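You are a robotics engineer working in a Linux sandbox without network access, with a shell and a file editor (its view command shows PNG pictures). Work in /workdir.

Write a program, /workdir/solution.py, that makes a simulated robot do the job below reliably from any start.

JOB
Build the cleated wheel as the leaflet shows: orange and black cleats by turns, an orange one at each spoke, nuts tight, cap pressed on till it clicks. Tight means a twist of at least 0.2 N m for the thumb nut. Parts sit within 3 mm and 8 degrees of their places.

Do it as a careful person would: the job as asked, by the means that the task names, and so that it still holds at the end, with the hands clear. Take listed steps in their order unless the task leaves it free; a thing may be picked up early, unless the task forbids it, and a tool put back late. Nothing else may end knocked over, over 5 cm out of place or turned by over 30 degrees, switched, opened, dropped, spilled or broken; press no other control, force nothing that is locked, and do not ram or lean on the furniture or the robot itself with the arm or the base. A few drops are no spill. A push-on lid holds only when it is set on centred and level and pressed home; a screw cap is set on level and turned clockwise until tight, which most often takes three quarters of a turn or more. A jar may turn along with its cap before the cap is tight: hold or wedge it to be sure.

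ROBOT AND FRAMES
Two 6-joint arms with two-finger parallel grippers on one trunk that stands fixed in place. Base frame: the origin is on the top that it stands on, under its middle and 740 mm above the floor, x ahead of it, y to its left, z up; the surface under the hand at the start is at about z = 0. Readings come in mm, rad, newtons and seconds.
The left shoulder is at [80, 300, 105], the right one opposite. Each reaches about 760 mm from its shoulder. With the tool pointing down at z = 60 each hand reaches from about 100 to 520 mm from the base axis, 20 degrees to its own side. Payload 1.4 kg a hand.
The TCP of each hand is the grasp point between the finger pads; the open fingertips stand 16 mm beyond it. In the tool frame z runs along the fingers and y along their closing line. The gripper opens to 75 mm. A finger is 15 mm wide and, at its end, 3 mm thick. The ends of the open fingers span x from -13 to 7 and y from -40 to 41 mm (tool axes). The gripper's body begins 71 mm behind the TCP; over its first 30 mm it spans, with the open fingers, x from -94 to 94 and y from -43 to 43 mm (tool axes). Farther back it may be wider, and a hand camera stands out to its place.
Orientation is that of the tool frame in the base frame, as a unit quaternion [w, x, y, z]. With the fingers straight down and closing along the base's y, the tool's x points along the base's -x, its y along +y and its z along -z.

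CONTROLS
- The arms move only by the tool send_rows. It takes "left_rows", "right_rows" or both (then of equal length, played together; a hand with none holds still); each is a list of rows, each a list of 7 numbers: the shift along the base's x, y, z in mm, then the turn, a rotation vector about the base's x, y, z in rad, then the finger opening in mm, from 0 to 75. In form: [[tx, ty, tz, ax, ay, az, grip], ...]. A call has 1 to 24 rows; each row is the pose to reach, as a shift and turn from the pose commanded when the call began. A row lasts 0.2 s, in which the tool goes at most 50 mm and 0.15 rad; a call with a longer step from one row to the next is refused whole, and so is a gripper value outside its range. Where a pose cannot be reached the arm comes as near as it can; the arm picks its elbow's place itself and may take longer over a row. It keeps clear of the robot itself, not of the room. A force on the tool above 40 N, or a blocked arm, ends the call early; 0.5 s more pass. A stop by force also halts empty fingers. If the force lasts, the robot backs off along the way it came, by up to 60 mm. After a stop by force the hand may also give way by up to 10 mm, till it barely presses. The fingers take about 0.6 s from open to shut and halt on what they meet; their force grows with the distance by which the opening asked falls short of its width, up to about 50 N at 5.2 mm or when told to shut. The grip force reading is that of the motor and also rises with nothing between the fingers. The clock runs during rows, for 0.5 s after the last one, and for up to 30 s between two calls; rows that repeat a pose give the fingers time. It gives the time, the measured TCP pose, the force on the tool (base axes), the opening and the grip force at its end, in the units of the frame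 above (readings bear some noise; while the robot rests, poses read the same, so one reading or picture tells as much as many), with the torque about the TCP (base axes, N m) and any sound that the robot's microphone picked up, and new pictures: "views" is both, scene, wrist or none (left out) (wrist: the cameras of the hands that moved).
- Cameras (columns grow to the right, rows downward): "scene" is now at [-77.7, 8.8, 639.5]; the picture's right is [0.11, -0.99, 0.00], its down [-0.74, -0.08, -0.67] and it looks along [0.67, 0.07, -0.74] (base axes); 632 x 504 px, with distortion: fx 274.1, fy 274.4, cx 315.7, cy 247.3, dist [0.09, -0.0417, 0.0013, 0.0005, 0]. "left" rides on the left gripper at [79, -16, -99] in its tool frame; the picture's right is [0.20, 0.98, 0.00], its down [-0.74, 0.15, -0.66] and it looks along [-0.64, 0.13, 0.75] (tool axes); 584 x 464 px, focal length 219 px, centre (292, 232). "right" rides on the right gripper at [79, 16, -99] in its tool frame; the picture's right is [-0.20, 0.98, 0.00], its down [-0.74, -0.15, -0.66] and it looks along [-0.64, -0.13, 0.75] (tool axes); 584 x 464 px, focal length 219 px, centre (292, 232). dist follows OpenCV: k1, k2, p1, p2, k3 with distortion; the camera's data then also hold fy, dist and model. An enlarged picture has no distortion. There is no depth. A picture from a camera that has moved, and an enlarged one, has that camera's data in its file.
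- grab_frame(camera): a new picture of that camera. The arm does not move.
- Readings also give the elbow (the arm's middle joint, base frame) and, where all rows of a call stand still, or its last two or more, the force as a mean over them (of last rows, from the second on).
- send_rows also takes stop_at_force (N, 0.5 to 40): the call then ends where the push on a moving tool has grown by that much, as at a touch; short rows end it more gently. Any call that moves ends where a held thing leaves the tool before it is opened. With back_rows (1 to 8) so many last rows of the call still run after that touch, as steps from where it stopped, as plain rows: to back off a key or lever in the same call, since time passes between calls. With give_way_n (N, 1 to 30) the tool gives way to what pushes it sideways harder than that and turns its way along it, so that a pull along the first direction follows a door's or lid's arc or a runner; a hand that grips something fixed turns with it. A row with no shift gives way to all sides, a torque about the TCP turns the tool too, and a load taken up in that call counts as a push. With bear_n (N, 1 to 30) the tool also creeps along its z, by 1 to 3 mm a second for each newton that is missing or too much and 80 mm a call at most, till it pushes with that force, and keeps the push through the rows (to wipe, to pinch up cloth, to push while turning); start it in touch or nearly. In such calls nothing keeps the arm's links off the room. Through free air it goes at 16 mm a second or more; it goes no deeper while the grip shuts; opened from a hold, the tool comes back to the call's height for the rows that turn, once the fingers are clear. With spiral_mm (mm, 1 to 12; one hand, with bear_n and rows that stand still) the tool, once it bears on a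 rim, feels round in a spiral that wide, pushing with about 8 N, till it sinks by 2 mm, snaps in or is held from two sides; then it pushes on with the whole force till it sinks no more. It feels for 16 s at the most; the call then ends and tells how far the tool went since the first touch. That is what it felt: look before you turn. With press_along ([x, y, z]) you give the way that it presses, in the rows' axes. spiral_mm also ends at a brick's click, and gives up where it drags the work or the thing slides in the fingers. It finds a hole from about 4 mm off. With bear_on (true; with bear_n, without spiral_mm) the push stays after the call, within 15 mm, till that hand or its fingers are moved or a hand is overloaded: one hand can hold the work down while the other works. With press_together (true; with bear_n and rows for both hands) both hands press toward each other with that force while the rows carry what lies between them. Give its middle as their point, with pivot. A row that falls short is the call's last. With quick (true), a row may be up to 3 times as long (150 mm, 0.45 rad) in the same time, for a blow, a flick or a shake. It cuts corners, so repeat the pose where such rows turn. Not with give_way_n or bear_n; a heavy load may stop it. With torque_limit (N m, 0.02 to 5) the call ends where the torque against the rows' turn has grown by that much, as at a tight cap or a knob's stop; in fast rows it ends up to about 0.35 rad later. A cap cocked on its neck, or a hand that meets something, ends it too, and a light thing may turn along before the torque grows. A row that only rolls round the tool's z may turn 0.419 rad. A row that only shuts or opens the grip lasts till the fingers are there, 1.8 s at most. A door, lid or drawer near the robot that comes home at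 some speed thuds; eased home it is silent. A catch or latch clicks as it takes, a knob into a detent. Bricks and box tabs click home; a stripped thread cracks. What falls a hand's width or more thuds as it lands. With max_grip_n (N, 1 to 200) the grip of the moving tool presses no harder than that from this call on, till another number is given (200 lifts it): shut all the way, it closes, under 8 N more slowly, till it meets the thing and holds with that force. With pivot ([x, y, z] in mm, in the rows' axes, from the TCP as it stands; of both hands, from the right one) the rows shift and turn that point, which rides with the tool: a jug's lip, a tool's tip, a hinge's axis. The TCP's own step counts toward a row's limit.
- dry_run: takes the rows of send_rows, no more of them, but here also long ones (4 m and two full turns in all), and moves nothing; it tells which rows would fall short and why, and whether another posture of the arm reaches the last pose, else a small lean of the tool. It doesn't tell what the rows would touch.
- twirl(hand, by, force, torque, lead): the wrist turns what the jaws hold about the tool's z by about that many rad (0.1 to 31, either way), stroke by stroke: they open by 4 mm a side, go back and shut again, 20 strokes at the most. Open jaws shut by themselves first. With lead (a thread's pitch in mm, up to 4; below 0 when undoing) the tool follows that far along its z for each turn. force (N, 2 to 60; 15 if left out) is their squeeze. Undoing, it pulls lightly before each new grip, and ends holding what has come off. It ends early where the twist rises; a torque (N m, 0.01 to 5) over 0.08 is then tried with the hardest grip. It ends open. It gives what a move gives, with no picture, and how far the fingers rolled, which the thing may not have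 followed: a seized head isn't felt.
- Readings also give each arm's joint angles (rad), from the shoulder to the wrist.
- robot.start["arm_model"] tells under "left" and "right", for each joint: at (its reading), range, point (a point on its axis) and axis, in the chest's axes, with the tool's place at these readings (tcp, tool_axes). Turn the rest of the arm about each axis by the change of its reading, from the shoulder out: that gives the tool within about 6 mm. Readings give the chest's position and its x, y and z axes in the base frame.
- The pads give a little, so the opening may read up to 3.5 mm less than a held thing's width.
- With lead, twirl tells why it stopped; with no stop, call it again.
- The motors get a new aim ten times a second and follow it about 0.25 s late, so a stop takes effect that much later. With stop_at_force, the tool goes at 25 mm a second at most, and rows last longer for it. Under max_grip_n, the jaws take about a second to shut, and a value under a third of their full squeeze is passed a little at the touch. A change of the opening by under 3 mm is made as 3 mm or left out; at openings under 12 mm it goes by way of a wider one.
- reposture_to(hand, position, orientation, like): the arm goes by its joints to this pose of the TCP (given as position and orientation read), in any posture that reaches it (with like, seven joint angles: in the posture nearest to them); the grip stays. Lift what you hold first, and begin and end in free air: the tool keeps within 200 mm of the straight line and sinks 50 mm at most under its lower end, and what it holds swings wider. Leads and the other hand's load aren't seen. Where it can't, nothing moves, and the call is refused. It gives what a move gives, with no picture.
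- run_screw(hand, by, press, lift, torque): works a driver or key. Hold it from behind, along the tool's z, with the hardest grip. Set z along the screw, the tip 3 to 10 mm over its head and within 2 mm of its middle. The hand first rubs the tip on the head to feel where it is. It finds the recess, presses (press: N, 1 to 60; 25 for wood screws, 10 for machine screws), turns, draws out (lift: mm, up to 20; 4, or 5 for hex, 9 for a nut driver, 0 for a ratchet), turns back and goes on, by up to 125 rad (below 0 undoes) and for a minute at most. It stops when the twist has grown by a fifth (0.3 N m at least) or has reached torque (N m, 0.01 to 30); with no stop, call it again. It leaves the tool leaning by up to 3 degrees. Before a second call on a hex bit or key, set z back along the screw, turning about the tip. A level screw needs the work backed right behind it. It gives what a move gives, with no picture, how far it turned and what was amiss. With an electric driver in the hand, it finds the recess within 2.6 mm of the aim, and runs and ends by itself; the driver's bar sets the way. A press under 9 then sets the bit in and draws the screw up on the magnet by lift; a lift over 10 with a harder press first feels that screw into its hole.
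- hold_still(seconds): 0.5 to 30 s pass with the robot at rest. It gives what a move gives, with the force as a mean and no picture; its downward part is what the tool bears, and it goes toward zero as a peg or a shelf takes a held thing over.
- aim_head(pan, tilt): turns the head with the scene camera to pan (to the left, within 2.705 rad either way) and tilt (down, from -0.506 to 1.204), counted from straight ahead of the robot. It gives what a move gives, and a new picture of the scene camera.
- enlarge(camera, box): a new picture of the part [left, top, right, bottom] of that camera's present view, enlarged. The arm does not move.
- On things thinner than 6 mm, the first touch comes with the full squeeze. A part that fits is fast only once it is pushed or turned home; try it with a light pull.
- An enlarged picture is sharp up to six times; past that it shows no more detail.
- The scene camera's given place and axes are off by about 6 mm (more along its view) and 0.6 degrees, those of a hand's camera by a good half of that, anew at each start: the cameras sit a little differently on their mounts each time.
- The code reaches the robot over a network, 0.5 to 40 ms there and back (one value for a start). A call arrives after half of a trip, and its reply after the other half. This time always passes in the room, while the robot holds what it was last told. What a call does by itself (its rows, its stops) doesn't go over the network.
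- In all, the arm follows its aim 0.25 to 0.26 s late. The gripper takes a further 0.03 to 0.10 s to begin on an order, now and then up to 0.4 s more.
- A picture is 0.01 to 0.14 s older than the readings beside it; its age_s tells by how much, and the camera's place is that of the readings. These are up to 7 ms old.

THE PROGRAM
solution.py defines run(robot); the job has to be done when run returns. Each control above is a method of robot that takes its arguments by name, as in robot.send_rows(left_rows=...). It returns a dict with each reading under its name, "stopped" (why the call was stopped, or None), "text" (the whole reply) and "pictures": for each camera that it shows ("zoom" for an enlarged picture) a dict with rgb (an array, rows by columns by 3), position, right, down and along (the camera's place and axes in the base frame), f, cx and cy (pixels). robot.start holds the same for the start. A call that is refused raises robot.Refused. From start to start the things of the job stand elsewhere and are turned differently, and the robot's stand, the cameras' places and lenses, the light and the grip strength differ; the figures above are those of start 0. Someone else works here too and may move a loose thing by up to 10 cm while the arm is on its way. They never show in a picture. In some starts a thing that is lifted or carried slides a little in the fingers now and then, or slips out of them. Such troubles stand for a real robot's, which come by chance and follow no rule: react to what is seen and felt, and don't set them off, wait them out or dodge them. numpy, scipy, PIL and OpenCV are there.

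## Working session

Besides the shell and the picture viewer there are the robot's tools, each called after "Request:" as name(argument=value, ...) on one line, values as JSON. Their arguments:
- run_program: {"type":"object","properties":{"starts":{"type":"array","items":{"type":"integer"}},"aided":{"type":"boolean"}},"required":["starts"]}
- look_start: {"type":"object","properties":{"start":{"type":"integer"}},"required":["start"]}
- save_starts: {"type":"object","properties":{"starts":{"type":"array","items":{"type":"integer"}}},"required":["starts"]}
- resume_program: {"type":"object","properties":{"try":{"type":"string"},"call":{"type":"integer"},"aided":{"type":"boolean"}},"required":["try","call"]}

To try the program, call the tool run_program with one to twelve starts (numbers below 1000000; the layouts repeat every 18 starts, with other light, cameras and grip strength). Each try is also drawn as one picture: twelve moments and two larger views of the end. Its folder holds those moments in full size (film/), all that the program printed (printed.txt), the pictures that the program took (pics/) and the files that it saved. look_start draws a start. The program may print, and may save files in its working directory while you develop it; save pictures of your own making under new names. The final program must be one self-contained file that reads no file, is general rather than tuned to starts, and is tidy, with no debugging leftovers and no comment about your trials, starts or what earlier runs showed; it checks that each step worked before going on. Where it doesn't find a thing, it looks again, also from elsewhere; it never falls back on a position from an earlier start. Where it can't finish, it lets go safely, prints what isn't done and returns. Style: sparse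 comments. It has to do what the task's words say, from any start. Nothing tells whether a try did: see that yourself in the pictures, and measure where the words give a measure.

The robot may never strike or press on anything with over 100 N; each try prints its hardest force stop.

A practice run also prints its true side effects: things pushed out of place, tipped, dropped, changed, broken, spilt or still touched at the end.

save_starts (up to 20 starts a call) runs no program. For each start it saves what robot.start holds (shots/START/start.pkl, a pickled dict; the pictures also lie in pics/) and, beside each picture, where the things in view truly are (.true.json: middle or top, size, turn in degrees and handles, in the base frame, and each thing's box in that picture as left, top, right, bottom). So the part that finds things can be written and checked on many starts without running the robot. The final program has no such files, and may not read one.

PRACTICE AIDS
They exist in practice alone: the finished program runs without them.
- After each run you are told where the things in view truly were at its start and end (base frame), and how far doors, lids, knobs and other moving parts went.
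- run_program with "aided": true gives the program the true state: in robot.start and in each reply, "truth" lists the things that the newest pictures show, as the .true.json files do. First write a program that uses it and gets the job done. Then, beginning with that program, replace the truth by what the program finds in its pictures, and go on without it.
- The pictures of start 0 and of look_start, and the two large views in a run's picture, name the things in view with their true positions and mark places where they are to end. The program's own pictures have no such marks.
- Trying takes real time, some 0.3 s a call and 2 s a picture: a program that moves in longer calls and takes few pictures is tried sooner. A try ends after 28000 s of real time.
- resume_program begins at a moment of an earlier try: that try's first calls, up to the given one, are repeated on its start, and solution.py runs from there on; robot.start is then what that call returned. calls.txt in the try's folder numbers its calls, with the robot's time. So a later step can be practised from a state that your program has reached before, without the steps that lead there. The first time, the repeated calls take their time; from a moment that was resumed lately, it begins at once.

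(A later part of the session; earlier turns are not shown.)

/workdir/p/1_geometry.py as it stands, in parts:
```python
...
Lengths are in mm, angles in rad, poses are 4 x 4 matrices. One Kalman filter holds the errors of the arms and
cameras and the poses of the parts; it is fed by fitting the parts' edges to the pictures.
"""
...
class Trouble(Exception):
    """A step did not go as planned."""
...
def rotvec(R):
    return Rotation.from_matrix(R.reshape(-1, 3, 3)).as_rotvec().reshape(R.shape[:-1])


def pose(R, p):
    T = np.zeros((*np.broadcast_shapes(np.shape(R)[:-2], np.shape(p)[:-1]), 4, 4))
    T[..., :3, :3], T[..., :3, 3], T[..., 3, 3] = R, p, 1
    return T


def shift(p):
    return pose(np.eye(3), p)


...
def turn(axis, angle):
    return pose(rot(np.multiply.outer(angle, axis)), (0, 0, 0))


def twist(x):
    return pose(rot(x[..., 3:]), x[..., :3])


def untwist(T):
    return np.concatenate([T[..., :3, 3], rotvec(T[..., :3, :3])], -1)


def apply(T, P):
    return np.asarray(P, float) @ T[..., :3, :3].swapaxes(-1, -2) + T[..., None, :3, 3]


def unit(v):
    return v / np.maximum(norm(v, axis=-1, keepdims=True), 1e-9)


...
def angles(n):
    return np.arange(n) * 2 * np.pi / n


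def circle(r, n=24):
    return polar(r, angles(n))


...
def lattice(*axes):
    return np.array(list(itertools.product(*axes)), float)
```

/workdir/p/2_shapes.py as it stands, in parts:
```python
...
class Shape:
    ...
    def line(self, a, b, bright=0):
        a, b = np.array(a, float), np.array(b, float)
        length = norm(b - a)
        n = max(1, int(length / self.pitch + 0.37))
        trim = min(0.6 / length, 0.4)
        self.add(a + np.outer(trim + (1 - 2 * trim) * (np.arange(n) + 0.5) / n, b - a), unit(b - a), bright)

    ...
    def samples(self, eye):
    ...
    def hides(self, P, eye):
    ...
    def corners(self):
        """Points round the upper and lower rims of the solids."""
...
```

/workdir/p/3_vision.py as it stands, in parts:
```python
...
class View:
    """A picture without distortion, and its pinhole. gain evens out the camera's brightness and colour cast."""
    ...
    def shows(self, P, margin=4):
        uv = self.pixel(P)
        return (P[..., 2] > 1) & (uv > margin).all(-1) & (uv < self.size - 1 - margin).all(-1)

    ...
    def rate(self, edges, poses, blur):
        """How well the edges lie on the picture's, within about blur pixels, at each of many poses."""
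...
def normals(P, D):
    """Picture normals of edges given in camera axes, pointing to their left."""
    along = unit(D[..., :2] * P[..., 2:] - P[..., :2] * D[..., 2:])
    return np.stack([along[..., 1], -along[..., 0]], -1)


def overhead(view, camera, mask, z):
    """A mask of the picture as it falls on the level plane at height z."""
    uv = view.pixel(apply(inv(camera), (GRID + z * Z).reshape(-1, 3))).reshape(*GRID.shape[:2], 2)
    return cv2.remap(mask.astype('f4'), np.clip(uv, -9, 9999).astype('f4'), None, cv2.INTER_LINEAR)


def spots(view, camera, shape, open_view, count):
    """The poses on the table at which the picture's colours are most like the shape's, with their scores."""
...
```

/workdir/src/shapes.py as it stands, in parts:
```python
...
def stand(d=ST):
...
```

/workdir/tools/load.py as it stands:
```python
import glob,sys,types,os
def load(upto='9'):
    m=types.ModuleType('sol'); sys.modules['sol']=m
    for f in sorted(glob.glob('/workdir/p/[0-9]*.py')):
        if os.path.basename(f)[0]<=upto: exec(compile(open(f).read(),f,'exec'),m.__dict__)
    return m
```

View /workdir/tmp/a.png

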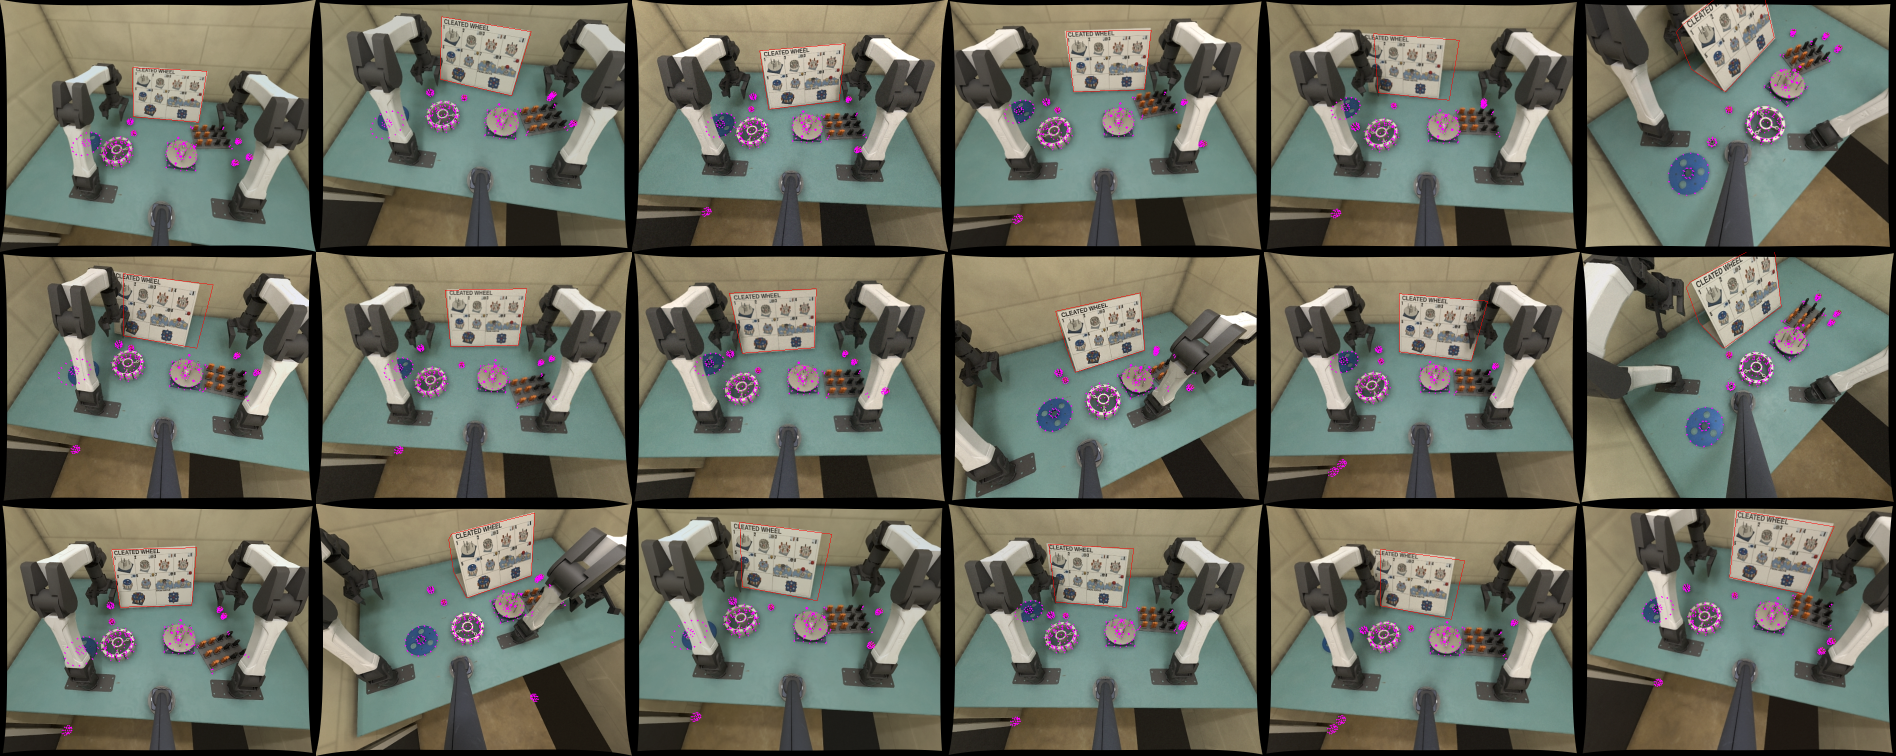

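```bash
cd /workdir/p && cat > 4_belief.py <<'E'
# ---------------------------------------------------------------- what is believed

class Belief:
    """The state and covariance of the Kalman filter. Poses are functions of the state."""

    def __init__(self):
        self.x, self.P = np.zeros(0), np.zeros((0, 0))

    def add(self, sigma):
        block = slice(len(self.x), len(self.x) + len(sigma))
        self.x, self.P = np.pad(self.x, (0, len(sigma))), np.pad(self.P, (0, len(sigma)))
        self.blur(block, sigma)
        return block

    def blur(self, block, sigma):
        self.P[block, block] += np.diag(np.square(sigma))

    def fade(self, block, keep, sigma):
        self.x[block] *= keep
        self.P[block] *= keep
        self.P[:, block] *= keep
        self.blur(block, np.sqrt(1 - keep ** 2) * np.array(sigma))

    def slope(self, function):
        T = function(self.x + 1e-5 * np.eye(len(self.x) + 1, len(self.x), -1))
        return T[0], untwist(inv(T[0]) @ T[1:]).T / 1e-5

    def spread(self, function):
        T, J = self.slope(function)
        return T, J @ self.P @ J.T

    def update(self, function, measured, noise, extra=0):
        before = self.x
        for _ in range(3):
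            T, J = self.slope(function)
            gain = solve(J @ self.P @ J.T + noise, J @ self.P).T
            self.x = before + gain @ (untwist(inv(T) @ measured) + extra + J @ (self.x - before))
        rest = np.eye(len(before)) - gain @ J
        self.P = rest @ self.P @ rest.T + gain @ noise @ gain.T


class Frame:
    """An uncertain pose, in the base frame or riding on a parent."""

    def __init__(self, belief, T, sigma, parent=None):
        self.belief, self.block = belief, belief.add(sigma)
        self.local, self.parent = T, parent

    def at(self, x=None):
        x = self.belief.x if x is None else x
        T = self.local @ twist(x[..., self.block])
        return self.parent.at(x) @ T if self.parent else T

    def seen_from(self, other):
        return lambda x=None: inv(other.at(x)) @ self.at(x)

    def blur(self, sigma):
        self.belief.blur(self.block, sigma)

    def put(self, T, sigma, parent=None):
        self.local, self.parent = T, parent
        self.belief.fade(self.block, 0, sigma)

    def attach(self, parent, sigma):
        belief = self.belief
        self.local, J = belief.slope(self.seen_from(parent) if parent else self.at)
        self.parent = parent
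        belief.x[self.block] = 0
        belief.P[self.block] = J @ belief.P
        belief.P[:, self.block] = belief.P @ J.T
        self.blur(sigma)


class Part(Frame):
    def __init__(self, belief, shape):
        super().__init__(belief, np.eye(4), np.zeros(6))
        self.shape, self.found, self.seat = shape, False, None

    def middle(self):
        return apply(self.at(), self.shape.middle)[0]


class Eye(Frame):
    def __init__(self, robot, belief, name, sigma, arm=None):
        self.robot, self.name = robot, name
        self.first = View(robot.start['pictures'][name])
        super().__init__(belief, inv(arm.at()) @ self.first.given if arm else self.first.given, sigma, arm)

    def whole(self):
        return View(self.robot.grab_frame(camera=self.name)['pictures'][self.name], self.first.gain)

    def zoom(self, point, radius):
        full = self.first
        P = apply(inv(self.at()), point)
        uv = cv2.projectPoints(P, np.zeros(3), np.zeros(3), full.lens, full.distortion)[0].ravel()
        half = full.size / 2 * np.clip(2 * radius * full.f * norm(P) / P[0, 2] ** 2 / full.size[1], 1 / 6, 1)
        uv = np.clip(uv, half, full.size - half)
        reply = self.robot.enlarge(camera=self.name, box=[int(v) for v in np.round([*(uv - half), *(uv + half)])])
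        return View(reply['pictures']['zoom'], full.gain)
E
cat > 5_arm.py <<'E'
# ---------------------------------------------------------------- the arms

LOW = np.array([-2.583, -1.536, 0.035, -1.536, 0.035, -2.059])
HIGH = np.array([3.019, 2.059, 3.054, 1.536, 3.107, 2.059])
STIFFNESS = np.array([80, 80, 80, 10, 10, 10]) * 1000.0
FRICTION = np.array([6.5, 9, 8.5, 6, 7, 6]) / 1000
BACKLASH = 0.0025
SLACK = [0.6] * 3 + [0.0025] * 3
TCP_FROM_WRIST = np.array([44, 0, 166.3])
FINGER_BALLS = np.array([(3.5, 1.5, 13.5, 2.5), (-3.5, 1.5, 13.5, 2.5), (3, 2.5, 2, 3), (-6, 2.5, 2, 3), (-15, 2.5, 2, 3),
                         (1, 4, -14, 4.5), (-13, 4, -14, 4.5), (-27, 4, -14, 4.5), (-2, 8, -33, 8), (-22, 8, -33, 8),
                         (-41, 8, -33, 8), (-6, 12, -55, 13), (-28, 12, -55, 13), (-50, 12, -55, 13)])
HAND_BALLS = np.array([(-70, 22, -95, 26), (-70, -22, -95, 26), (-18, 22, -95, 26), (-18, -22, -95, 26),
                       (-44, 0, -130, 40), (-44, 0, -170, 40), (35, 0, -125, 18), (85, 0, -105, 28)])


class Arm:
    """An arm with soft joints. Its angles and poses are the true ones, as far as the belief knows them."""

    def __init__(self, robot, belief, name):
        self.robot, self.belief, self.name = robot, belief, name
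        self.sign = 1 if name == 'right' else -1
        self.base = np.array([60, -300 * self.sign, 105])
        self.offsets, self.slack = belief.add([0.02] * 6 + [0.0015]), belief.add(SLACK)
        self.reply, self.q, self.play = {}, None, 0.0
        self.read(robot.start)
        self.aim = self.chain(self.q)[-1]
        self.sag, self.opening, self.held = np.zeros(6), 75.0, None
        self.eye = Eye(robot, belief, name, [3.5] * 3 + [0.005] * 3, self)

    def chain(self, q):
        """The frames of the six joints, each turning about its own axis in axes(), and of the tool."""
        steps = [self.base, (20, 0, 0), (0, 0, 264), (245, 0, 60), (74, 0, 0), (0, 0, 0)]
        turns = np.moveaxis(q - np.array([0, 0, 1, 0, 1, 0]) * np.pi / 2, -1, 0)
        links = [shift(step) @ turn(axis, angle) for step, axis, angle in zip(steps, self.axes(), turns)]
        return list(itertools.accumulate(links + [turn(Y, np.pi / 2) @ shift(TCP_FROM_WRIST)], np.matmul))

    def axes(self):
        return [Z * self.sign, Y, Y, Y, -Z * self.sign, X * self.sign]

    def solve(self, T):
        """The joint angles for tool poses and the room left to the joints' ends, below zero where out of reach."""
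        R = T[..., :3, :3]
        x, y, z = np.moveaxis(T[..., :3, 3] - R @ TCP_FROM_WRIST - self.base, -1, 0)
        azimuth = np.arctan2(y, x)
        M = turn(Z, -azimuth) @ T @ turn(Y, -np.pi / 2)
        pitch = np.arctan2(-M[..., 2, 0], M[..., 0, 0])
        yaw, roll = np.arcsin(np.clip(M[..., 1, 0], -1, 1)), np.arctan2(-M[..., 1, 2], M[..., 1, 1])
        r, h = np.hypot(x, y) - 20 - 74 * np.cos(pitch), z + 74 * np.sin(pitch)
        upper, fore, span = 264, np.hypot(245, 60), np.clip(np.hypot(r, h), 20, 516)
        shoulder = np.arctan2(r, h) - np.arccos((upper ** 2 + span ** 2 - fore ** 2) / (2 * upper * span))
        bend = np.arccos((span ** 2 - upper ** 2 - fore ** 2) / (2 * upper * fore))
        elbow = bend + np.arctan2(60, 245)
        q = np.stack([azimuth * self.sign, shoulder, elbow, pitch - shoulder - elbow + np.pi / 2,
                      np.pi / 2 - yaw * self.sign, roll * self.sign], -1)
        as_read = q - self.belief.x[self.offsets][:6]
        return q, np.minimum(np.minimum(as_read - LOW, HIGH - as_read).min(-1), bend - 0.3)

    def leans(self, T, point=None):
        """A tool pose leaned outward about a point by more and more, which lets the arm reach higher and farther."""
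        point = T[:3, 3] if point is None else point
        return shift(point) @ turn(unit(np.cross(point - self.base, Z)), np.arange(0, 1.2, 0.03)) @ shift(-point) @ T

    def reach(self, T):
        q, room = self.solve(self.leans(T))
        if room.max() <= 0.012:
            raise Trouble(f'the {self.name} arm cannot reach')
        return q[np.argmax(room > 0.012)]

    def joints(self, x=None):
        offsets = (self.belief.x if x is None else x)[..., self.offsets]
        return self.q + offsets[..., :6] - np.eye(6)[0] * self.play * (BACKLASH + offsets[..., 6:])

    def at(self, x=None):
        x = self.belief.x if x is None else x
        return self.chain(self.joints(x))[-1] @ twist(x[..., self.slack])

    def balls(self, q, opening):
        """Centres and radii of balls that cover the fingers, the hand, the forearm and, last, the upper arm."""
        frames = self.chain(q)
        finger = FINGER_BALLS[:, :3] + np.multiply.outer(opening, Y / 2)[..., None, :]
        shoulder, elbow, wrist = (frames[k][..., None, :3, 3] for k in (1, 2, 3))
        share = np.linspace(0, 0.8, 5)[:, None]
        centres = [apply(frames[-1], P) for P in (finger, finger * (1, -1, 1), HAND_BALLS[:, :3])]
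        centres += [wrist + share * (elbow - wrist), elbow + share * (shoulder - elbow)]
        return np.concatenate(centres, -2), np.r_[FINGER_BALLS[:, 3], FINGER_BALLS[:, 3], HAND_BALLS[:, 3], [42] * 10]

    def fingers(self):
        gap = self.reading('opening') / 2
        return [pose(np.array([X, Z, side * Y]).T, side * gap * Y) for side in (1, -1)]

    def reading(self, name):
        return np.array(self.reply[f'{self.name}_{name}'], float)

    def read(self, reply):
        self.reply.update({key: value for key, value in reply.items() if key != 'pictures'})
        rounded = self.chain(np.delete(self.reading('joint angles'), 2))[-1]
        q = self.solve(pose(rounded[:3, :3], self.reading('position')))[0]
        if self.q is not None:
            self.play = np.clip(self.play + (q - self.q)[0] / BACKLASH, -1, 1)
            self.belief.fade(self.slack, 0.985 * np.exp(-norm(q - self.q)), SLACK)
        self.q = q

    def send(self, poses, **options):
        poses = list(poses)
        while poses:
            rows, last = [], self.aim
            while poses and len(rows) < 20:
                step = np.r_[(poses[0] - last)[:3, 3], rotvec(poses[0][:3, :3] @ last[:3, :3].T)]
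                pieces = max(1, np.ceil(max(norm(step[:3]) / 48, norm(step[3:]) / 0.125)))
                last = pose(rot(step[3:] / pieces) @ last[:3, :3], last[:3, 3] + step[:3] / pieces)
                poses = poses[1:] if pieces == 1 else poses
                rows.append([*(last - self.aim)[:3, 3], *rotvec(last[:3, :3] @ self.aim[:3, :3].T), self.opening])
            reply = self.robot.send_rows(**{f'{self.name}_rows': np.array(rows).tolist()}, **options)
            self.read(reply)
            self.aim = last
            if reply['stopped'] or 'out of reach' in reply['text']:
                self.resume()
                raise Trouble(f"the {self.name} arm stopped: {reply['stopped'] or 'out of reach'}")

    def yielding(self, q, force, moment=(0, 0, 0)):
        """How far the joints give under a force and moment on the TCP."""
        frames = self.chain(q)
        return np.array([(F[:3, :3] @ axis) @ (np.cross((frames[-1] - F)[:3, 3], force) + 1000 * np.array(moment))
                         for F, axis in zip(frames, self.axes())]) / STIFFNESS

    def resume(self):
        """Works out the commanded pose from the motors' torque after the robot has changed it."""
        self.aim = self.chain(self.q - self.yielding(self.q, self.reading('contact_force'), self.reading('moment')))[-1]

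    def follow(self, waypoints, speed=200, free=True):
        """Moves through joint waypoints, leading each joint by its friction. In free air it learns its sag."""
        start = self.joints()
        q = dense([start, *waypoints], 12)
        T = self.chain(q)[-1]
        steps = untwist(inv(T[:-1]) @ T[1:])
        rows = np.r_[0, np.cumsum(np.maximum(norm(steps[:, :3], axis=1) * 5 / speed, norm(steps[:, 3:], axis=1) * 9) + 1e-9)]
        n = np.arange(int(rows[-1]) + 3)
        pace = np.cumsum(np.minimum(np.minimum(n, n[::-1]) + 1, 3))
        q = np.array([np.interp(pace / pace[-1] * rows[-1], rows, joint) for joint in q.T]).T
        way = np.clip(np.diff(q, axis=0, prepend=[start]) / 1e-4, -1, 1)
        self.send(self.chain(q - self.belief.x[self.offsets][:6] + self.sag + FRICTION * way)[-1])
        if free:
            self.sag = np.clip(self.sag + 0.5 * np.clip(q[-1] - self.joints(), -0.02, 0.02), -0.06, 0.06)

    def glide(self, T, speed=80, free=True):
        """Moves the tool to a pose in a straight line."""
        here = self.at()
        way = untwist(inv(here) @ T)
        shares = np.linspace(0, 1, int(norm(way[:3]) / 10) + 2)[1:]
        unslack = inv(twist(self.belief.x[self.slack]))
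        self.follow([self.reach(here @ twist(share * way) @ unslack) for share in shares], speed, free)

    def grip(self, opening, force=200):
        self.opening = float(np.clip(opening, 0, 75))
        self.send([self.aim] * 3, max_grip_n=force)


def dense(waypoints, n):
    legs = [np.linspace(a, b, n, endpoint=False) for a, b in zip(waypoints, waypoints[1:])]
    return np.vstack([*legs, waypoints[-1]])
E
cat > 6_scene.py <<'E'
# ---------------------------------------------------------------- finding and measuring

SPOTTED = [5, 5, 0.4, 0.002, 0.002, 0.08]
AT_REST = [0, 0, 0.4, 0.002, 0.002, 0]
PICTURE_NOISE = np.diag(np.square([0.1] * 3 + [0.001] * 3))


class Scene:
    """The arms, the cameras and everything on the table."""

    def __init__(self, robot):
        self.robot, self.belief = robot, Belief()
        self.arms = [Arm(robot, self.belief, name) for name in ('left', 'right')]
        self.head = Eye(robot, self.belief, 'scene', [5, 5, 10] + [0.01] * 3)
        shapes = [LEAFLET, STAND, DRUM, RACK, PLATE, BEARING, CAP] + [NUT] * 3 + [ORANGE] * 6 + [BLACK] * 6
        self.parts = [Part(self.belief, shape) for shape in shapes]
        self.leaflet, self.stand, self.drum, self.rack, self.plate, self.bearing, self.cap = self.parts[:7]
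        self.nuts, self.cleats = self.parts[7:10], self.parts[10:]
        for cleat, (x, y) in zip(self.cleats, POCKETS):
            cleat.put(shift((x - cleat.shape.middle[0], y, 4)), [1.5, 0.7, 0.3, 0.003, 0.003, 0.02], self.rack)
        for arm in self.arms:
            self.measure_fingers(arm, arm.eye.first)
        self.table, self.table_half = self.find_table(self.head.first)

    def find_table(self, view):
        seen = overhead(view, self.head.at(), view.mask('table'), 0) > 0.5
        seen = cv2.morphologyEx(seen.astype('u1'), cv2.MORPH_OPEN, np.ones((5, 5), 'u1')) > 0
        centre, size, angle = cv2.minAreaRect(GRID[seen][:, :2].astype('f4'))
        return shift((*centre, 0)) @ turn(Z, np.radians(angle)), np.array(size) / 2

    def measure_fingers(self, arm, view):
        edges = np.vstack([np.c_[apply(T, FINGER.edges[:, :3]), FINGER.edges[:, 3:6] @ T[:3, :3].T, FINGER.edges[:, 6]]
                           for T in arm.fingers()])
        tool = lambda x: inv(arm.eye.at(x)) @ arm.at(x)
        T, S = self.belief.spread(tool)
        fits = [view.fit(edges, T, x, inv(S), (5, 4, 3, 2, 1, 0.5)) for x in [np.zeros(6), *self.guesses(view, edges, T, S)]]
        x, info, _ = max(fits, key=lambda fit: fit[2].mean())
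        self.absorb(tool, T, x, info, inv(S))

    def absorb(self, function, T, x, info, prior):
        noise = inv(info + 1e-3 * prior)
        self.belief.update(function, T @ twist(x), noise + PICTURE_NOISE, noise @ prior @ x)

    def in_sight(self, view, eye, P, skip=None):
        """Which of the points are in the picture with nothing in front of them."""
        camera = eye.at()
        seen = view.shows(apply(inv(camera), P))
        blockers = [(part.shape, part.at()) for part in self.parts if part.found and part is not skip]
        for arm in self.arms:
            blockers += [(FINGER, arm.at() @ T) for T in arm.fingers()]
            centres, radii = arm.balls(arm.joints(), arm.reading('opening'))
            big = (radii > 20) & (norm(centres - camera[:3, 3], axis=1) > 60)
            ray, centres = P - camera[:3, 3], centres[big] - camera[:3, 3]
            share = np.clip(ray @ centres.T / (ray * ray).sum(1)[:, None], 0, 1)
            seen &= (norm(share[..., None] * ray[:, None] - centres, axis=2) > radii[big]).all(1)
        for shape, T in blockers:
            seen[seen] = ~shape.hides(apply(inv(T), P[seen]), (inv(T) @ camera)[:3, 3])
        return seen

    @staticmethod
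    def guesses(view, edges, T, S, count=3):
        """Searches the poses T @ twist(x) that the covariance S allows, from coarse to fine."""
        P = apply(T @ twist(1e-5 * np.eye(7, 6, -1)), edges[:, :3])
        uv = view.pixel(P)
        J = ((uv[1:] - uv[0]) * normals(P[0], edges[:, 3:6] @ T[:3, :3].T)).sum(2) / 1e-5
        M = J @ J.T / len(edges)
        sway = np.sqrt(abs(np.linalg.eigvals(M @ S)))
        blur = next((b for b in (2, 4, 8) if np.prod(np.maximum(1, 2.5 * sway / b)) < 800), 16)
        n = int(np.clip(3 * np.prod(np.maximum(1, 2.5 * sway / blur)), 200, 5000))
        x = RANDOM.multivariate_normal(np.zeros(6), S, n) * RANDOM.uniform(0.3, 1.1, (n, 1))
        while True:
            score = view.rate(edges, T @ twist(x), blur) - 0.004 * (x @ inv(S) * x).sum(1)
            best = []
            for _ in range(count):
                best.append(x[score.argmax()])
                score[((x - best[-1]) @ M * (x - best[-1])).sum(1) < 2 * blur ** 2] = -np.inf
            if blur <= 4:
                return best
            x = np.repeat(best, 150, 0) + RANDOM.multivariate_normal(np.zeros(6), inv(inv(S) + 3 * M / blur ** 2), 150 * count)
            blur //= 2

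    def match(self, view, eye, part, loose=np.zeros(6)):
        """Fits a part near its believed pose. Gives the share of its edges that are seen, and the fit."""
        shape = part.shape
        T, S = self.belief.spread(part.seen_from(eye))
        S = 3 * S + np.diag(np.square(loose)) + 4 * PICTURE_NOISE
        edges = shape.samples(inv(T)[:3, 3])
        edges = edges[~shape.hides(edges[:, :3], inv(T)[:3, 3])]
        shown = self.in_sight(view, eye, apply(part.at(), edges[:, :3]), part)
        if shown.sum() < max(20, 0.12 * len(edges)):
            return 0.0, None
        edges, prior = edges[shown], inv(S)
        pixel = T[2, 3] / view.f
        fits = [view.fit(edges, T, x, prior, (4 * pixel, 2.5 * pixel)) for x in self.guesses(view, edges, T, S)]
        x = max(fits, key=lambda fit: fit[2].mean() - 0.004 * fit[0] @ prior @ fit[0])[0]
        x, info, support = view.fit(edges, T, x, prior, (max(1.5 * pixel, 0.4), max(pixel, 0.3), max(pixel, 0.25)))
        colour, z, points = shape.colours[0]
        P = apply(part.at() @ twist(x), np.c_[points, np.full(len(points), z)])
        P = P[self.in_sight(view, eye, P, part)]
        u, v = np.round(view.pixel(apply(inv(eye.at()), P))).astype(int).T
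        wrong = shape is not RACK and len(P) > 2 and view.mask(colour)[v, u].mean() < 0.3
        return support.mean() * (0.3 if wrong else 1), (T, x, info, prior)

    def measure(self, view, eye, part, loose=None, enough=0.36):
        """Updates the belief from a part in a picture. loose is how far it may have been moved unnoticed."""
        support, fit = self.match(view, eye, part)
        if loose is not None:
            moved_support, moved_fit = self.match(view, eye, part, loose)
            if moved_support > max(support + 0.06, enough):
                part.blur(loose)
                support, fit = moved_support, moved_fit
        if support > enough:
            self.absorb(part.seen_from(eye), *fit)
        return support > enough

    def frame(self, eye, part, margin=8):
        T, S = self.belief.spread(part.seen_from(eye))
        radius = norm(part.shape.corners() - part.shape.middle, axis=1).max()
        return eye.zoom(part.middle(), 0.9 * radius + margin + 2 * np.sqrt(S.diagonal()[:3].max()))

    def look(self, eye, part, loose=None):
        return self.measure(self.frame(eye, part, 8 if loose is None else 8 + 2 * loose[0]), eye, part, loose)

    def open_view(self, view, eye, wanted):
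        """The pixels that show the table or what is sought, not the robot or the other things."""
        to_camera = inv(eye.at())
        pixels = np.stack(np.meshgrid(*map(np.arange, view.size)), -1)
        camera = inv(self.table) @ eye.at()
        rays = np.dstack([(pixels - view.centre) / view.f, np.ones(pixels.shape[:2])]) @ camera[:3, :3].T
        hits = camera[:2, 3] + rays[..., :2] * (camera[2, 3] - 20) / np.maximum(-rays[..., 2:], 1e-3)
        mask = ((abs(hits) < self.table_half).all(2) | (wanted is self.leaflet)).astype('u1')
        for part in self.parts:
            P = apply(to_camera @ part.at(), part.shape.corners())
            if part.found and wanted not in (part, part.parent) and P[:, 2].min() > 10:
                cv2.fillConvexPoly(mask, cv2.convexHull(np.round(view.pixel(P)).astype('i4')), 0)
        for arm in self.arms:
            centres, radii = arm.balls(arm.joints(), arm.reading('opening'))
            for P, r in zip(apply(to_camera, centres), radii):
                if P[2] > r + 20:
                    cv2.circle(mask, view.pixel(P).astype(int).tolist(), int(view.f * r / P[2]), 0, -1)
        return mask > 0

    def find(self, part, eye, view):
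        """Looks for a part anywhere in a picture by its colours and confirms it by its edges."""
        shape = part.shape
        for score, T in spots(view, eye.at(), shape, self.open_view(view, eye, part), 2):
            if score < 0.2:
                break
            if shape is LEAFLET:
                part.put(T, SPOTTED)
                part.found = True
                return True
            sigma = np.multiply(SPOTTED, [2, 2, 1, 1, 1, shape.period > 0])
            part.put(T, sigma)
            close = self.frame(eye, part, 15)
            supports = []
            yaws = {STAND: angles(4), DRUM: angles(24)[:8]}.get(shape, [0])
            for yaw in yaws:
                part.put(T @ turn(Z, yaw), sigma)
                supports.append(self.match(close, eye, part)[0])
            part.put(T @ turn(Z, yaws[np.argmax(supports)]), sigma)
            if self.measure(close, eye, part):
                for found in [part] + [cleat for cleat in self.cleats if cleat.parent is part]:
                    found.found = True
                return True
        return False
E
cat > 7_paths.py <<'E'
# ---------------------------------------------------------------- getting about

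MARGIN = 25.0


class Workspace(Scene):
    """Moves the arms without touching anything."""

    def solids(self, arm, skip=None):
        placed = [(MOUNT, np.eye(4))] + [(part.shape, part.at()) for part in self.parts
                                        if part.found and part not in (skip, arm.held)]
        solids = [(at @ T, size) for shape, at in placed for T, size in shape.solids]
        solids.append((up(-1000 if self.stand.found else SPINDLE_TOP - 1000), (9000, 9000, 1000, 0)))
        robot = inv(self.table)[:3, 3]
        for way in (X, -X, Y, -Y):
            edge = abs(way[:2]) @ self.table_half
            if edge - robot @ way > 300:
                solids.append((self.table @ shift(way * (edge + 2000)), (2000, 2000, 2000, 0)))
        other = self.arms[arm is self.arms[0]]
        centres, radii = other.balls(other.joints(), other.opening)
        solids += [(shift(centre), (0, 0, r, r)) for centre, r in zip(centres, radii) if r > 20]
        solids.append((other.at() @ up(-30), (30, 55, 46, 0)))
        return inv(np.array([T for T, _ in solids])), np.array([size for _, size in solids])

    def clearance(self, arm, q, opening, solids, load=np.zeros((0, 3))):
        """How far the fingers with their load, and the rest of the arm, are from the nearest solid, per posture."""
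        centres, radii = arm.balls(q, opening)
        upper_arm, fingers = centres[:, -4:], len(load) + 2 * len(FINGER_BALLS)
        centres = np.concatenate([apply(arm.chain(q)[-1], load), centres[:, :-4]], 1).astype('f4')
        radii = np.r_[np.zeros(len(load)), radii[:-4]]
        gaps = norm(centres[:, :, None] - upper_arm[:, None], axis=3).min(2) - 38
        gaps[:, -4:] = 1000
        points, gaps = centres.reshape(-1, 3), gaps.ravel()
        for back, (x, y, z, r) in zip(*solids):
            P = abs(points @ back[:3, :3].T.astype('f4') + back[:3, 3].astype('f4')).T
            a, b, c = P[0] - x, P[1] - y, P[2] - z
            near = np.flatnonzero((c < 70) & (a < r + 70) & (b < r + 70))
            gaps[near] = np.minimum(gaps[near], outside(outside(a[near], b[near]) - r, c[near]))
        gaps = gaps.reshape(len(q), -1) - radii
        return gaps[:, :fingers].min(1), gaps[:, fingers:].min(1)

    def travel(self, arm, goal):
        start, solids = arm.joints(), self.solids(arm)
        load = apply(arm.held.seen_from(arm)(), arm.held.shape.corners()) if arm.held else np.zeros((0, 3))
        opening = max(arm.opening, arm.reading('opening'))

        def drawn_back(q, rise, pull):
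            T = arm.chain(q)[-1]
            return arm.reach(shift(rise * Z + pull * unit((arm.base - T[:3, 3]) * (1, 1, 0))) @ T)

        def judge(vias):
            q = dense([start, *vias, goal], 24)
            gap = np.minimum(*self.clearance(arm, q, opening, solids, load))
            steps = norm(np.diff(q, axis=0) * (300, 300, 300, 150, 150, 80), axis=1)
            far = np.r_[0, np.cumsum(steps)]
            need = np.minimum(MARGIN, np.minimum(gap[0] + 0.2 * far, gap[-1] + 0.2 * (far[-1] - far)) - 3)
            lack = np.maximum(need - gap, 0).max()
            return far[-1] + 100 * lack, lack, gap.min() > min(gap[0], gap[-1], 8) - 4, vias

        best = judge([])
        tries = [(rise, pull, rise, pull) for rise, pull in lattice((0, 30, 70, 120), (0, 70, 150))]
        for n, (a, b, c, d) in enumerate([*tries, *RANDOM.uniform(-20, 250, (150, 4))]):
            if best[1] < 1 and (n == 0 or n >= len(tries)) or best[1] < 10 and best[2] and n > 50:
                break
            try:
                first, last = drawn_back(start, a, b), drawn_back(goal, c, d)
            except Trouble:
                continue
            choices = ([first], [last], [first, last]) if n < len(tries) else ([first, last],)
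            best = min(best, *map(judge, choices), key=lambda route: route[0])
        if not best[2]:
            raise Trouble(f'no clear way for the {arm.name} arm')
        arm.follow([*best[3], goal])

    def park(self, arm, azimuth=0.0):
        """Folds the arm up over its base, facing as near to the azimuth (outward is positive) as there is room."""
        q = np.array([(-azimuth - a, -0.35, 1.45, 1.45, np.pi / 2, 0) for a in np.arange(-1.2, 1.21, 0.1)])
        gap = np.minimum(*self.clearance(arm, q, 75, self.solids(arm)))
        goal = q[np.argmax(np.minimum(gap, MARGIN + 3) - abs(q[:, 0] + azimuth))]
        if norm(goal - arm.joints()) > 0.15:
            self.travel(arm, goal)

    def vantage(self, arm, point, distance=130, roll=None):
        """A posture from which the hand's camera sees the point beyond the fingertips, or None."""
        poses = shift(point) @ turn(Z, angles(24)) @ turn(Y, np.pi) @ shift((-20, 0, -distance))
        q, room = arm.solve(np.array([arm.leans(T, point)[:30:3] for T in poses]))
        cost = abs(q[..., 5] - (arm.q[5] if roll is None else roll)) + 0.2 * np.arange(10)
        q, cost = q[room > 0.05], cost[room > 0.05]
        if len(q):
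            cost[np.minimum(*self.clearance(arm, q, 75, self.solids(arm))) < MARGIN] = np.inf
        return q[cost.argmin()] if np.isfinite(cost).any() else None

    def search(self, parts):
        """Looks for parts with the head, then with the arms swung aside, then with the hands' cameras."""
        def sweep(eye):
            view = eye.whole()
            for part in parts:
                if not part.found:
                    self.find(part, eye, view)
            return all(part.found for part in parts)

        for hands in (False, True):
            for azimuth in (0, 1.0, -0.6):
                for arm in self.arms:
                    self.park(arm, azimuth)
                if any(sweep(eye) for eye in ([arm.eye for arm in self.arms] if hands else [self.head])):
                    return
        raise Trouble('cannot find the ' + ', '.join(part.shape.name for part in parts if not part.found))

    def calibrate(self, arm):
        """Learns the arm's errors from views of the big things."""
        marks = [part for part in (self.stand, self.drum, self.plate, self.rack) if part.found]
        nearest = min(marks[:2], key=lambda part: norm(part.middle() - arm.base))
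        seen = 0
        for part, roll in [(nearest, 0), (nearest, 1.3), (self.stand, -1.3)]:
            q = self.vantage(arm, part.middle(), 150, roll)
            if q is not None:
                self.travel(arm, q)
                seen += self.look(arm.eye, part) and self.look(arm.eye, part)
        self.park(arm)
        return seen

    def survey(self):
        self.find(self.leaflet, self.head, self.head.first)
        for arm in self.arms:
            self.park(arm)
        self.find(self.leaflet, self.head, self.head.whole())
        self.search(self.parts[:3])
        for arm in self.arms:
            self.calibrate(arm)
        self.search(self.parts[3:10])


def outside(a, b):
    """The signed distance from a corner, given the distances beyond its two faces."""
    return np.hypot(np.maximum(a, 0), np.maximum(b, 0)) + np.minimum(np.maximum(a, b), 0)
E
cat > /workdir/tools/dbg.py <<'E'
"""dev hooks: logging, overlays, checkpoints"""
import sys,time,pickle,os,traceback
sys.path.insert(0,'/workdir/tools')
from load import load
S=load()
import numpy as np,cv2
np.set_printoptions(precision=2,suppress=True,linewidth=200)
K=np.array([1,1,1,1e3,1e3,1e3])
class St: n=0; pic=0; truth=[]; t0=time.process_time(); last=None; rows=[]
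def log(*a):
    with open('log.txt','a') as f: print(f'[{St.n}]',*a,file=f)
class Rob:
    def __init__(s,r): s.r=r; s.start=r.start; s.Refused=r.Refused
    def __getattr__(s,name):
        f=getattr(s.r,name)
        def call(**k):
            St.n+=1
            r=f(**k)
            if r.get('truth'): St.truth=r['truth']
            x=[l for l in r['text'].split('\n') if l and not l.startswith(('left_','right_','time_s','chest','head pan')) and 'joints allow' not in l and 'of its own' not in l]
            if x and name not in('enlarge','grab_frame'): log(name,x,r.get('stopped'))
            return r
        return call
def wrap(cls,name,after=None,before=None):
    f=getattr(cls,name)
    def g(s,*a,**k):
        if before: before(s,*a,**k)
        r=f(s,*a,**k)
        if after: after(s,r,*a,**k)
        return r
    setattr(cls,name,g)
def fit_after(v,r,edges,T,x,prior,w): St.last=(edges,T@S.twist(r[0]),r[2])
wrap(S.View,'fit',fit_after)
def overlay(view,tag):
    edges,T,sup=St.last
    im=view.rgb.clip(0,255).astype('u1').copy()
    for p,a in zip(view.pixel(S.apply(T,edges[:,:3])),sup):
        cv2.circle(im,tuple(int(v) for v in np.clip(np.round(p*16),-1e6,1e6)),16,(0,255,0) if a>.3 else (255,0,255),-1,cv2.LINE_AA,4)
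    os.makedirs('ov',exist_ok=True); St.pic+=1
    cv2.imwrite(f'ov/{St.pic:03d}.jpg',im[...,::-1],[1,88])
def xyz(T): return np.r_[T[:3,3],np.degrees(np.arctan2(T[1,0],T[0,0])),np.degrees(np.arccos(min(1,T[2,2])))].round(1)
def match_after(s,r,view,eye,part,loose=None):
    if r[1] is None: log('  match',eye.name,part.shape.name,'hidden'); return
    overlay(view,''); T,x,info,prior=r[1]
    log(f'  match#{St.pic}',eye.name,part.shape.name,'loose'*(loose is not None),f'sup {r[0]:.2f} n {len(St.last[0])} chi {x@prior@x:.1f}',(x*K).round(1))
wrap(S.Scene,'match',match_after)
def fing_after(s,r,arm,view): overlay(view,''); log(f'fingers#{St.pic}',arm.name,St.last[2].mean().round(2),s.belief.x[arm.eye.block]*K)
wrap(S.Scene,'measure_fingers',fing_after)
wrap(S.Scene,'find',lambda s,r,part,eye,view:log('find',part.shape.name,eye.name,r,xyz(part.at())))
def follow_before(s,w,*a,**k): St.q0=s.joints(); St.sag=s.sag.copy()
def follow_after(s,r,w,speed=200,free=True):
    T=s.chain(np.array(w[-1]))[-1]; A=s.chain(s.joints())[-1]
    St.rows.append((St.n,s.name,St.q0,np.array(w),s.joints(),s.solve(s.aim)[0],s.q,St.sag,free,s.reading('contact_force'),s.reading('moment')))
    log('  move',s.name,len(w),T[:3,3].round(0),'err',(A-T)[:3,3].round(1),((s.joints()-w[-1])*1e3).round(0),'F',s.reading('contact_force'))
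wrap(S.Arm,'follow',follow_after,follow_before)
SH={v.name:v for v in vars(S).values() if isinstance(v,S.Shape)}
def save(job,name):
    class P(pickle.Pickler):
        def persistent_id(s,o):
            if isinstance(o,S.Shape): return o.name
            if isinstance(o,Rob): return 'ROB'
    for e in [job.head]+[a.eye for a in job.arms]:
        v=e.first; v.rgb=v.tone=None; v.blurs={}; v.maps={}; v.masks={}
    os.makedirs('ck',exist_ok=True)
    with open(f'ck/{St.n}.pkl','wb') as f: P(f).dump((job,St.n))
    log('CHECKPOINT',name,St.n,f'cpu {time.process_time()-St.t0:.0f}')
def restore(path,rob):
    class U(pickle.Unpickler):
        def persistent_load(s,i): return rob if i=='ROB' else SH[i]
    job,St.n=U(open(path,'rb')).load(); return job
def guard(f):
    def run(robot):
        try: f(Rob(robot))
        except Exception: log(traceback.format_exc()); print(traceback.format_exc()[-900:])
        pickle.dump(St.rows,open('rows.pkl','wb')); log(f'cpu {time.process_time()-St.t0:.0f}')
    return run
E
cat > /workdir/solution.py <<'E'
import sys; sys.path.insert(0,'/workdir/tools')
def run(robot):
    import dbg
    from dbg import S,log,np
    @dbg.guard
    def main(r):
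        job=S.Workspace(r)
        job.survey()
        for p in job.parts[:10]: print(p.shape.name,p.middle(),dbg.xyz(p.at())[3:])
        for a in job.arms: print(job.belief.x[a.offsets]*1e3,np.sqrt(job.belief.P.diagonal()[a.offsets])*1e3)
        dbg.save(job,'survey')
    main(robot)
E
```

```text
(no output)
```

Request:
run_program(starts=[0], aided=true)

```text
start 0: the program ran to its end; ended at 65 s after 38 calls; force stops 0; side effects: none; picture: runs/009_start0/film.png
truly, at the start (base frame, mm): wheel drum middle [252.0, 250.0, 23.0], turned -95.0 degrees; tall cleat middle [355.0, -171.0, 27.0], turned -82.0 degrees; low cleat middle [368.0, -270.0, 27.0], turned -82.0 degrees; tall cleat middle [361.0, -220.0, 27.0], turned -82.0 degrees; low cleat middle [374.0, -319.0, 27.0], turned -82.0 degrees; tall cleat middle [404.0, -164.0, 27.0], turned -82.0 degrees; low cleat middle [417.0, -263.0, 27.0], turned -82.0 degrees; tall cleat middle [411.0, -213.0, 27.0], turned -82.0 degrees; low cleat middle [424.0, -313.0, 27.0], turned -82.0 degrees; tall cleat middle [454.0, -157.0, 27.0], turned -82.0 degrees; low cleat middle [467.0, -256.0, 27.0], turned -82.0 degrees; tall cleat middle [460.0, -207.0, 27.0], turned -82.0 degrees; low cleat middle [474.0, -306.0, 27.0], turned -82.0 degrees; clamp plate middle [292.0, 446.0, 8.0], turned -114.0 degrees; flanged bearing middle [470.0, 240.0, 11.0], turned -83.0 degrees; thumb nut middle [261.0, -339.0, 13.0], turned -65.0 degrees
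truly, at the end (base frame, mm): wheel drum middle [252.0, 250.0, 23.0], turned -95.0 degrees; tall cleat middle [355.0, -171.0, 27.0], turned -82.0 degrees; low cleat middle [368.0, -270.0, 27.0], turned -82.0 degrees; tall cleat middle [361.0, -220.0, 27.0], turned -82.0 degrees; low cleat middle [374.0, -319.0, 27.0], turned -82.0 degrees; tall cleat middle [404.0, -164.0, 27.0], turned -82.0 degrees; low cleat middle [417.0, -263.0, 27.0], turned -82.0 degrees; tall cleat middle [411.0, -213.0, 27.0], turned -82.0 degrees; low cleat middle [424.0, -313.0, 27.0], turned -82.0 degrees; tall cleat middle [454.0, -157.0, 27.0], turned -82.0 degrees; low cleat middle [467.0, -256.0, 27.0], turned -82.0 degrees; tall cleat middle [460.0, -207.0, 27.0], turned -82.0 degrees; low cleat middle [474.0, -306.0, 27.0], turned -82.0 degrees; clamp plate middle [292.0, 446.0, 8.0], turned -114.0 degrees; flanged bearing middle [470.0, 240.0, 11.0], turned -83.0 degrees; thumb nut middle [261.0, -339.0, 13.0], turned -65.0 degrees
leaflet [536.  24.  -0.] [-0.  0.]
stand [275.94 -71.54  50.45] [-89.3   0.2]
drum [249.99 253.32  22.61] [145.9   0.1]
cleat holder [ 416.34 -232.95    9.98] [-81.8   0. ]
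clamp plate [288.03 450.64   3.93] [7.1 0. ]
bearing [468.08 246.01  11.  ] [-0.  0.]
cap [389.45 204.25   7.96] [-0.  0.]
thumb nut [ 264.04 -334.94   12.56] [-0.  0.]
thumb nut [ 300.99 -424.89   12.55] [-0.  0.]
thumb nut [ 400.43 -381.46   12.54] [0. 0.]
[ -1.16  11.76  -3.01  19.04  23.34 -19.38   0.96] [4.19 3.93 4.66 4.04 3.33 5.77 1.09]
[ 18.84  -3.92   7.69 -21.04  12.4   17.5   -0.62] [3.87 5.79 6.69 4.43 3.03 6.33 0.99]
```

```bash
cd /workdir && cut -c1-170 runs/009_start0/log.txt
```

```text
[0] fingers#1 left 0.87 [-2.35 -2.07 -2.6  -1.04  0.42  1.55]
[0] fingers#2 right 0.89 [ 0.61 -0.73  6.21  0.29  2.35  5.48]
[0] find leaflet scene True [536.  24.   0.   0.   0.]
[1]   move left 1 [278. 300. 294.] err [-1.4  0.6  1. ] [ 4. -3. -2.  4. 10.  5.] F [ 0.3 -0.1  0.7]
[2]   move right 1 [ 278. -300.  294.] err [-0.3 -0.8 -1. ] [ 3. -7. 11. -8. 10.  2.] F [ 0.4 -0.6  0.3]
[3] find leaflet scene True [536.  24.   0.   0.   0.]
[5]   match#3 scene stand  sup 0.51 n 866 chi 0.2 [ 1.7 -0.   0.4  6.7 -4.1 -8.1]
[5]   match#4 scene stand  sup 0.52 n 872 chi 0.2 [-0.  -1.7  0.4 -4.2 -6.1 -8.7]
[5]   match#5 scene stand  sup 0.52 n 876 chi 0.2 [-1.7  0.   0.4 -6.3  4.1 -8.6]
[5]   match#6 scene stand  sup 0.73 n 868 chi 0.2 [ 0.1  1.8  0.3  4.8  6.1 -9. ]
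[5]   match#7 scene stand  sup 0.73 n 868 chi 0.2 [ 0.1  1.8  0.3  4.8  6.1 -9. ]
[5] find stand scene True [279.3 -74.5  -0.  -90.5   0. ]
[6]   match#8 scene drum  sup 0.80 n 704 chi 7.5 [   4.6   -1.2   -2.8   -4.7   -2.8 -350.8]
[6]   match#9 scene drum  sup 0.68 n 695 chi 1.5 [  4.1  -2.4  -2.8  -5.6  -1.  -89.2]
[6]   match#10 scene drum  sup 0.69 n 702 chi 2.6 [  3.4  -3.4  -2.8  -5.9   1.2 172.4]
[6]   match#11 scene drum  sup 0.68 n 696 chi 1.5 [  2.4  -4.1  -2.8  -5.4   2.  -89.2]
[6]   match#12 scene drum  sup 0.69 n 702 chi 2.6 [  1.2  -4.6  -2.8  -4.6   4.1 172.4]
[6]   match#13 scene drum  sup 0.68 n 699 chi 1.5 [  0.   -4.7  -2.8  -3.6   4.3 -89.2]
[6]   match#14 scene drum  sup 0.83 n 706 chi 2.6 [ -1.2  -4.6  -2.8  -1.9   5.8 172.3]
[6]   match#15 scene drum  sup 0.83 n 695 chi 1.5 [ -2.4  -4.1  -2.8  -1.    5.6 -89.3]
[6]   match#16 scene drum  sup 0.83 n 695 chi 1.5 [ -2.4  -4.1  -2.8  -1.    5.6 -89.3]
[6] find drum scene True [256.7 251.1  -0.1 144.9   0. ]
[7]   move left 1 [263. 249. 174.] err [ 2.  -0.5 -1.6] [-7.  6.  1. -8. -9. -3.] F [0.8 1.1 0.8]
[8]   match#17 left drum  sup 0.84 n 640 chi 1.3 [-2.8  8.6  0.2 20.1 20.1 34.5]
[9]   match#18 left drum  sup 0.84 n 579 chi 0.1 [-0.1 -0.  -0.1 -0.5  2.3  0.5]
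[10]   move left 1 [245. 273. 172.] err [-1.8  0.4  0.7] [-6. -5.  1.  5. -4. -6.] F [-0.2 -0.1  0.2]
[11]   match#19 left drum  sup 0.84 n 589 chi 0.6 [ 0.2 -2.4  0.3 -5.1  2.7  2. ]
[12]   match#20 left drum  sup 0.83 n 586 chi 0.0 [-0.  -0.  -0.  -1.3  1.2  0.1]
[14]   move left 1 [236. -48. 195.] err [-0.4 -2.4 -0.4] [ 5.  7. -6. -2.  5.  2.] F [-0.5  0.1  0.4]
[15]   match#21 left stand  sup 0.72 n 756 chi 7.7 [  5.7   0.5   4.8   0.4 -19.4   2.9]
[16]   match#22 left stand  sup 0.73 n 753 chi 1.0 [-0.  -0.2  0.6 -3.8 -2.3  1. ]
[18]   move left 1 [278. 300. 294.] err [-2.7 -1.4 -1.5] [  1. -12.  14.  -1.  -6.   4.] F [ 0.9 -0.7  1.5]
[19]   move right 1 [267. -80. 202.] err [-0.6  2.3  1.3] [  2.  10. -18.  11.  -7.   5.] F [ 0.3 -0.3  0.4]
[20]   match#23 right stand  sup 0.57 n 733 chi 1.5 [  5.4   1.6   0.6 -17.3  -8.4   8.4]
[21]   match#24 right stand  sup 0.56 n 730 chi 0.2 [-0.  -0.1  0.1 -3.2 -0.3  0.6]
[22]   move right 1 [ 271. -106.  198.] err [ 1.   0.7 -0.2] [-3.  4. -2. -2. -6. -3.] F [0.3 0.3 0.5]
[23]   match#25 right stand  sup 0.66 n 706 chi 1.6 [ -1.4  -2.1  -0.1 -12.3   2.8   4.1]
[24]   match#26 right stand  sup 0.65 n 703 chi 0.3 [ 0.  -0.1 -0.  -2.9  0.7  0.5]
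[26]   move right 1 [243. -77. 198.] err [-0.  -1.4 -2. ] [ 2.  0.  9. -1.  7. -3.] F [ 0.7  1.  -0.2]
[27]   match#27 right stand  sup 0.72 n 750 chi 0.8 [ 0.4  1.3  0.9  3.9 -1.4  3. ]
[28]   match#28 right stand  sup 0.72 n 748 chi 0.1 [ 0.   0.   0.1 -0.   0.1  1.3]
[30]   move right 1 [ 278. -300.  294.] err [-2.8  1.4  1.1] [ -0. -12.   4.   1.  -7.   5.] F [-0.2  0.7 -0.8]
[32]   match#29 scene cleat holder  sup 0.54 n 750 chi 0.3 [ -7.6  -1.9   0.7   0.9  -1.  -29.8]
[32]   match#30 scene cleat holder  sup 0.54 n 750 chi 0.3 [ -7.6  -1.9   0.7   0.9  -1.1 -29.8]
[32] find cleat holder scene True [ 417.  -233.     0.   -81.7    0. ]
[33]   match#31 scene clamp plate  sup 0.76 n 490 chi 0.4 [  0.7   2.8  -0.9  -0.8   1.2 -50.9]
[33]   match#32 scene clamp plate  sup 0.76 n 490 chi 0.4 [  0.7   2.8  -0.9  -0.8   1.2 -50.9]
[33] find clamp plate scene True [288.  450.7  -0.1   7.1   0. ]
[34]   match#33 scene bearing  sup 0.67 n 199 chi 0.1 [ 4.3  2.3 -0.  -0.2  0.3  0. ]
[34]   match#34 scene bearing  sup 0.67 n 199 chi 0.1 [ 4.3  2.3 -0.  -0.1  0.3  0. ]
[34] find bearing scene True [468.3 246.2   0.   -0.    0. ]
[35]   match#35 scene cap  sup 0.63 n 120 chi 0.3 [ 5.9  4.5 -0.4  0.4 -0.8  0.3]
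[35]   match#36 scene cap  sup 0.63 n 120 chi 0.3 [ 5.9  4.5 -0.4  0.4 -0.8  0.3]
[35] find cap scene True [389.7 204.4  -0.   -0.    0. ]
[36]   match#37 scene thumb nut  sup 0.49 n 121 chi 0.4 [ 4.2 -2.9  1.  -0.9 -0.7 -0.1]
[36]   match#38 scene thumb nut  sup 0.49 n 121 chi 0.4 [ 4.2 -2.9  1.  -0.9 -0.7 -0.1]
[36] find thumb nut scene True [ 264.5 -335.2    0.1   -0.     0. ]
[37]   match#39 scene thumb nut  sup 0.44 n 126 chi 0.4 [ 5.  -4.7  0.9 -0.9  0.5 -0.1]
[37]   match#40 scene thumb nut  sup 0.44 n 126 chi 0.4 [ 4.9 -4.7  0.9 -0.9  0.5 -0.1]
[37] find thumb nut scene True [ 301.2 -425.     0.1   -0.     0. ]
[38]   match#41 scene thumb nut  sup 0.46 n 126 chi 0.2 [ 4.3 -1.2  0.5 -0.1  0.4  0.1]
[38]   match#42 scene thumb nut  sup 0.46 n 126 chi 0.2 [ 4.3 -1.2  0.5 -0.1  0.4  0.1]
[38] find thumb nut scene True [ 400.4 -381.5    0.     0.     0. ]
[38] CHECKPOINT survey 38 cpu 18
[38] cpu 18
```

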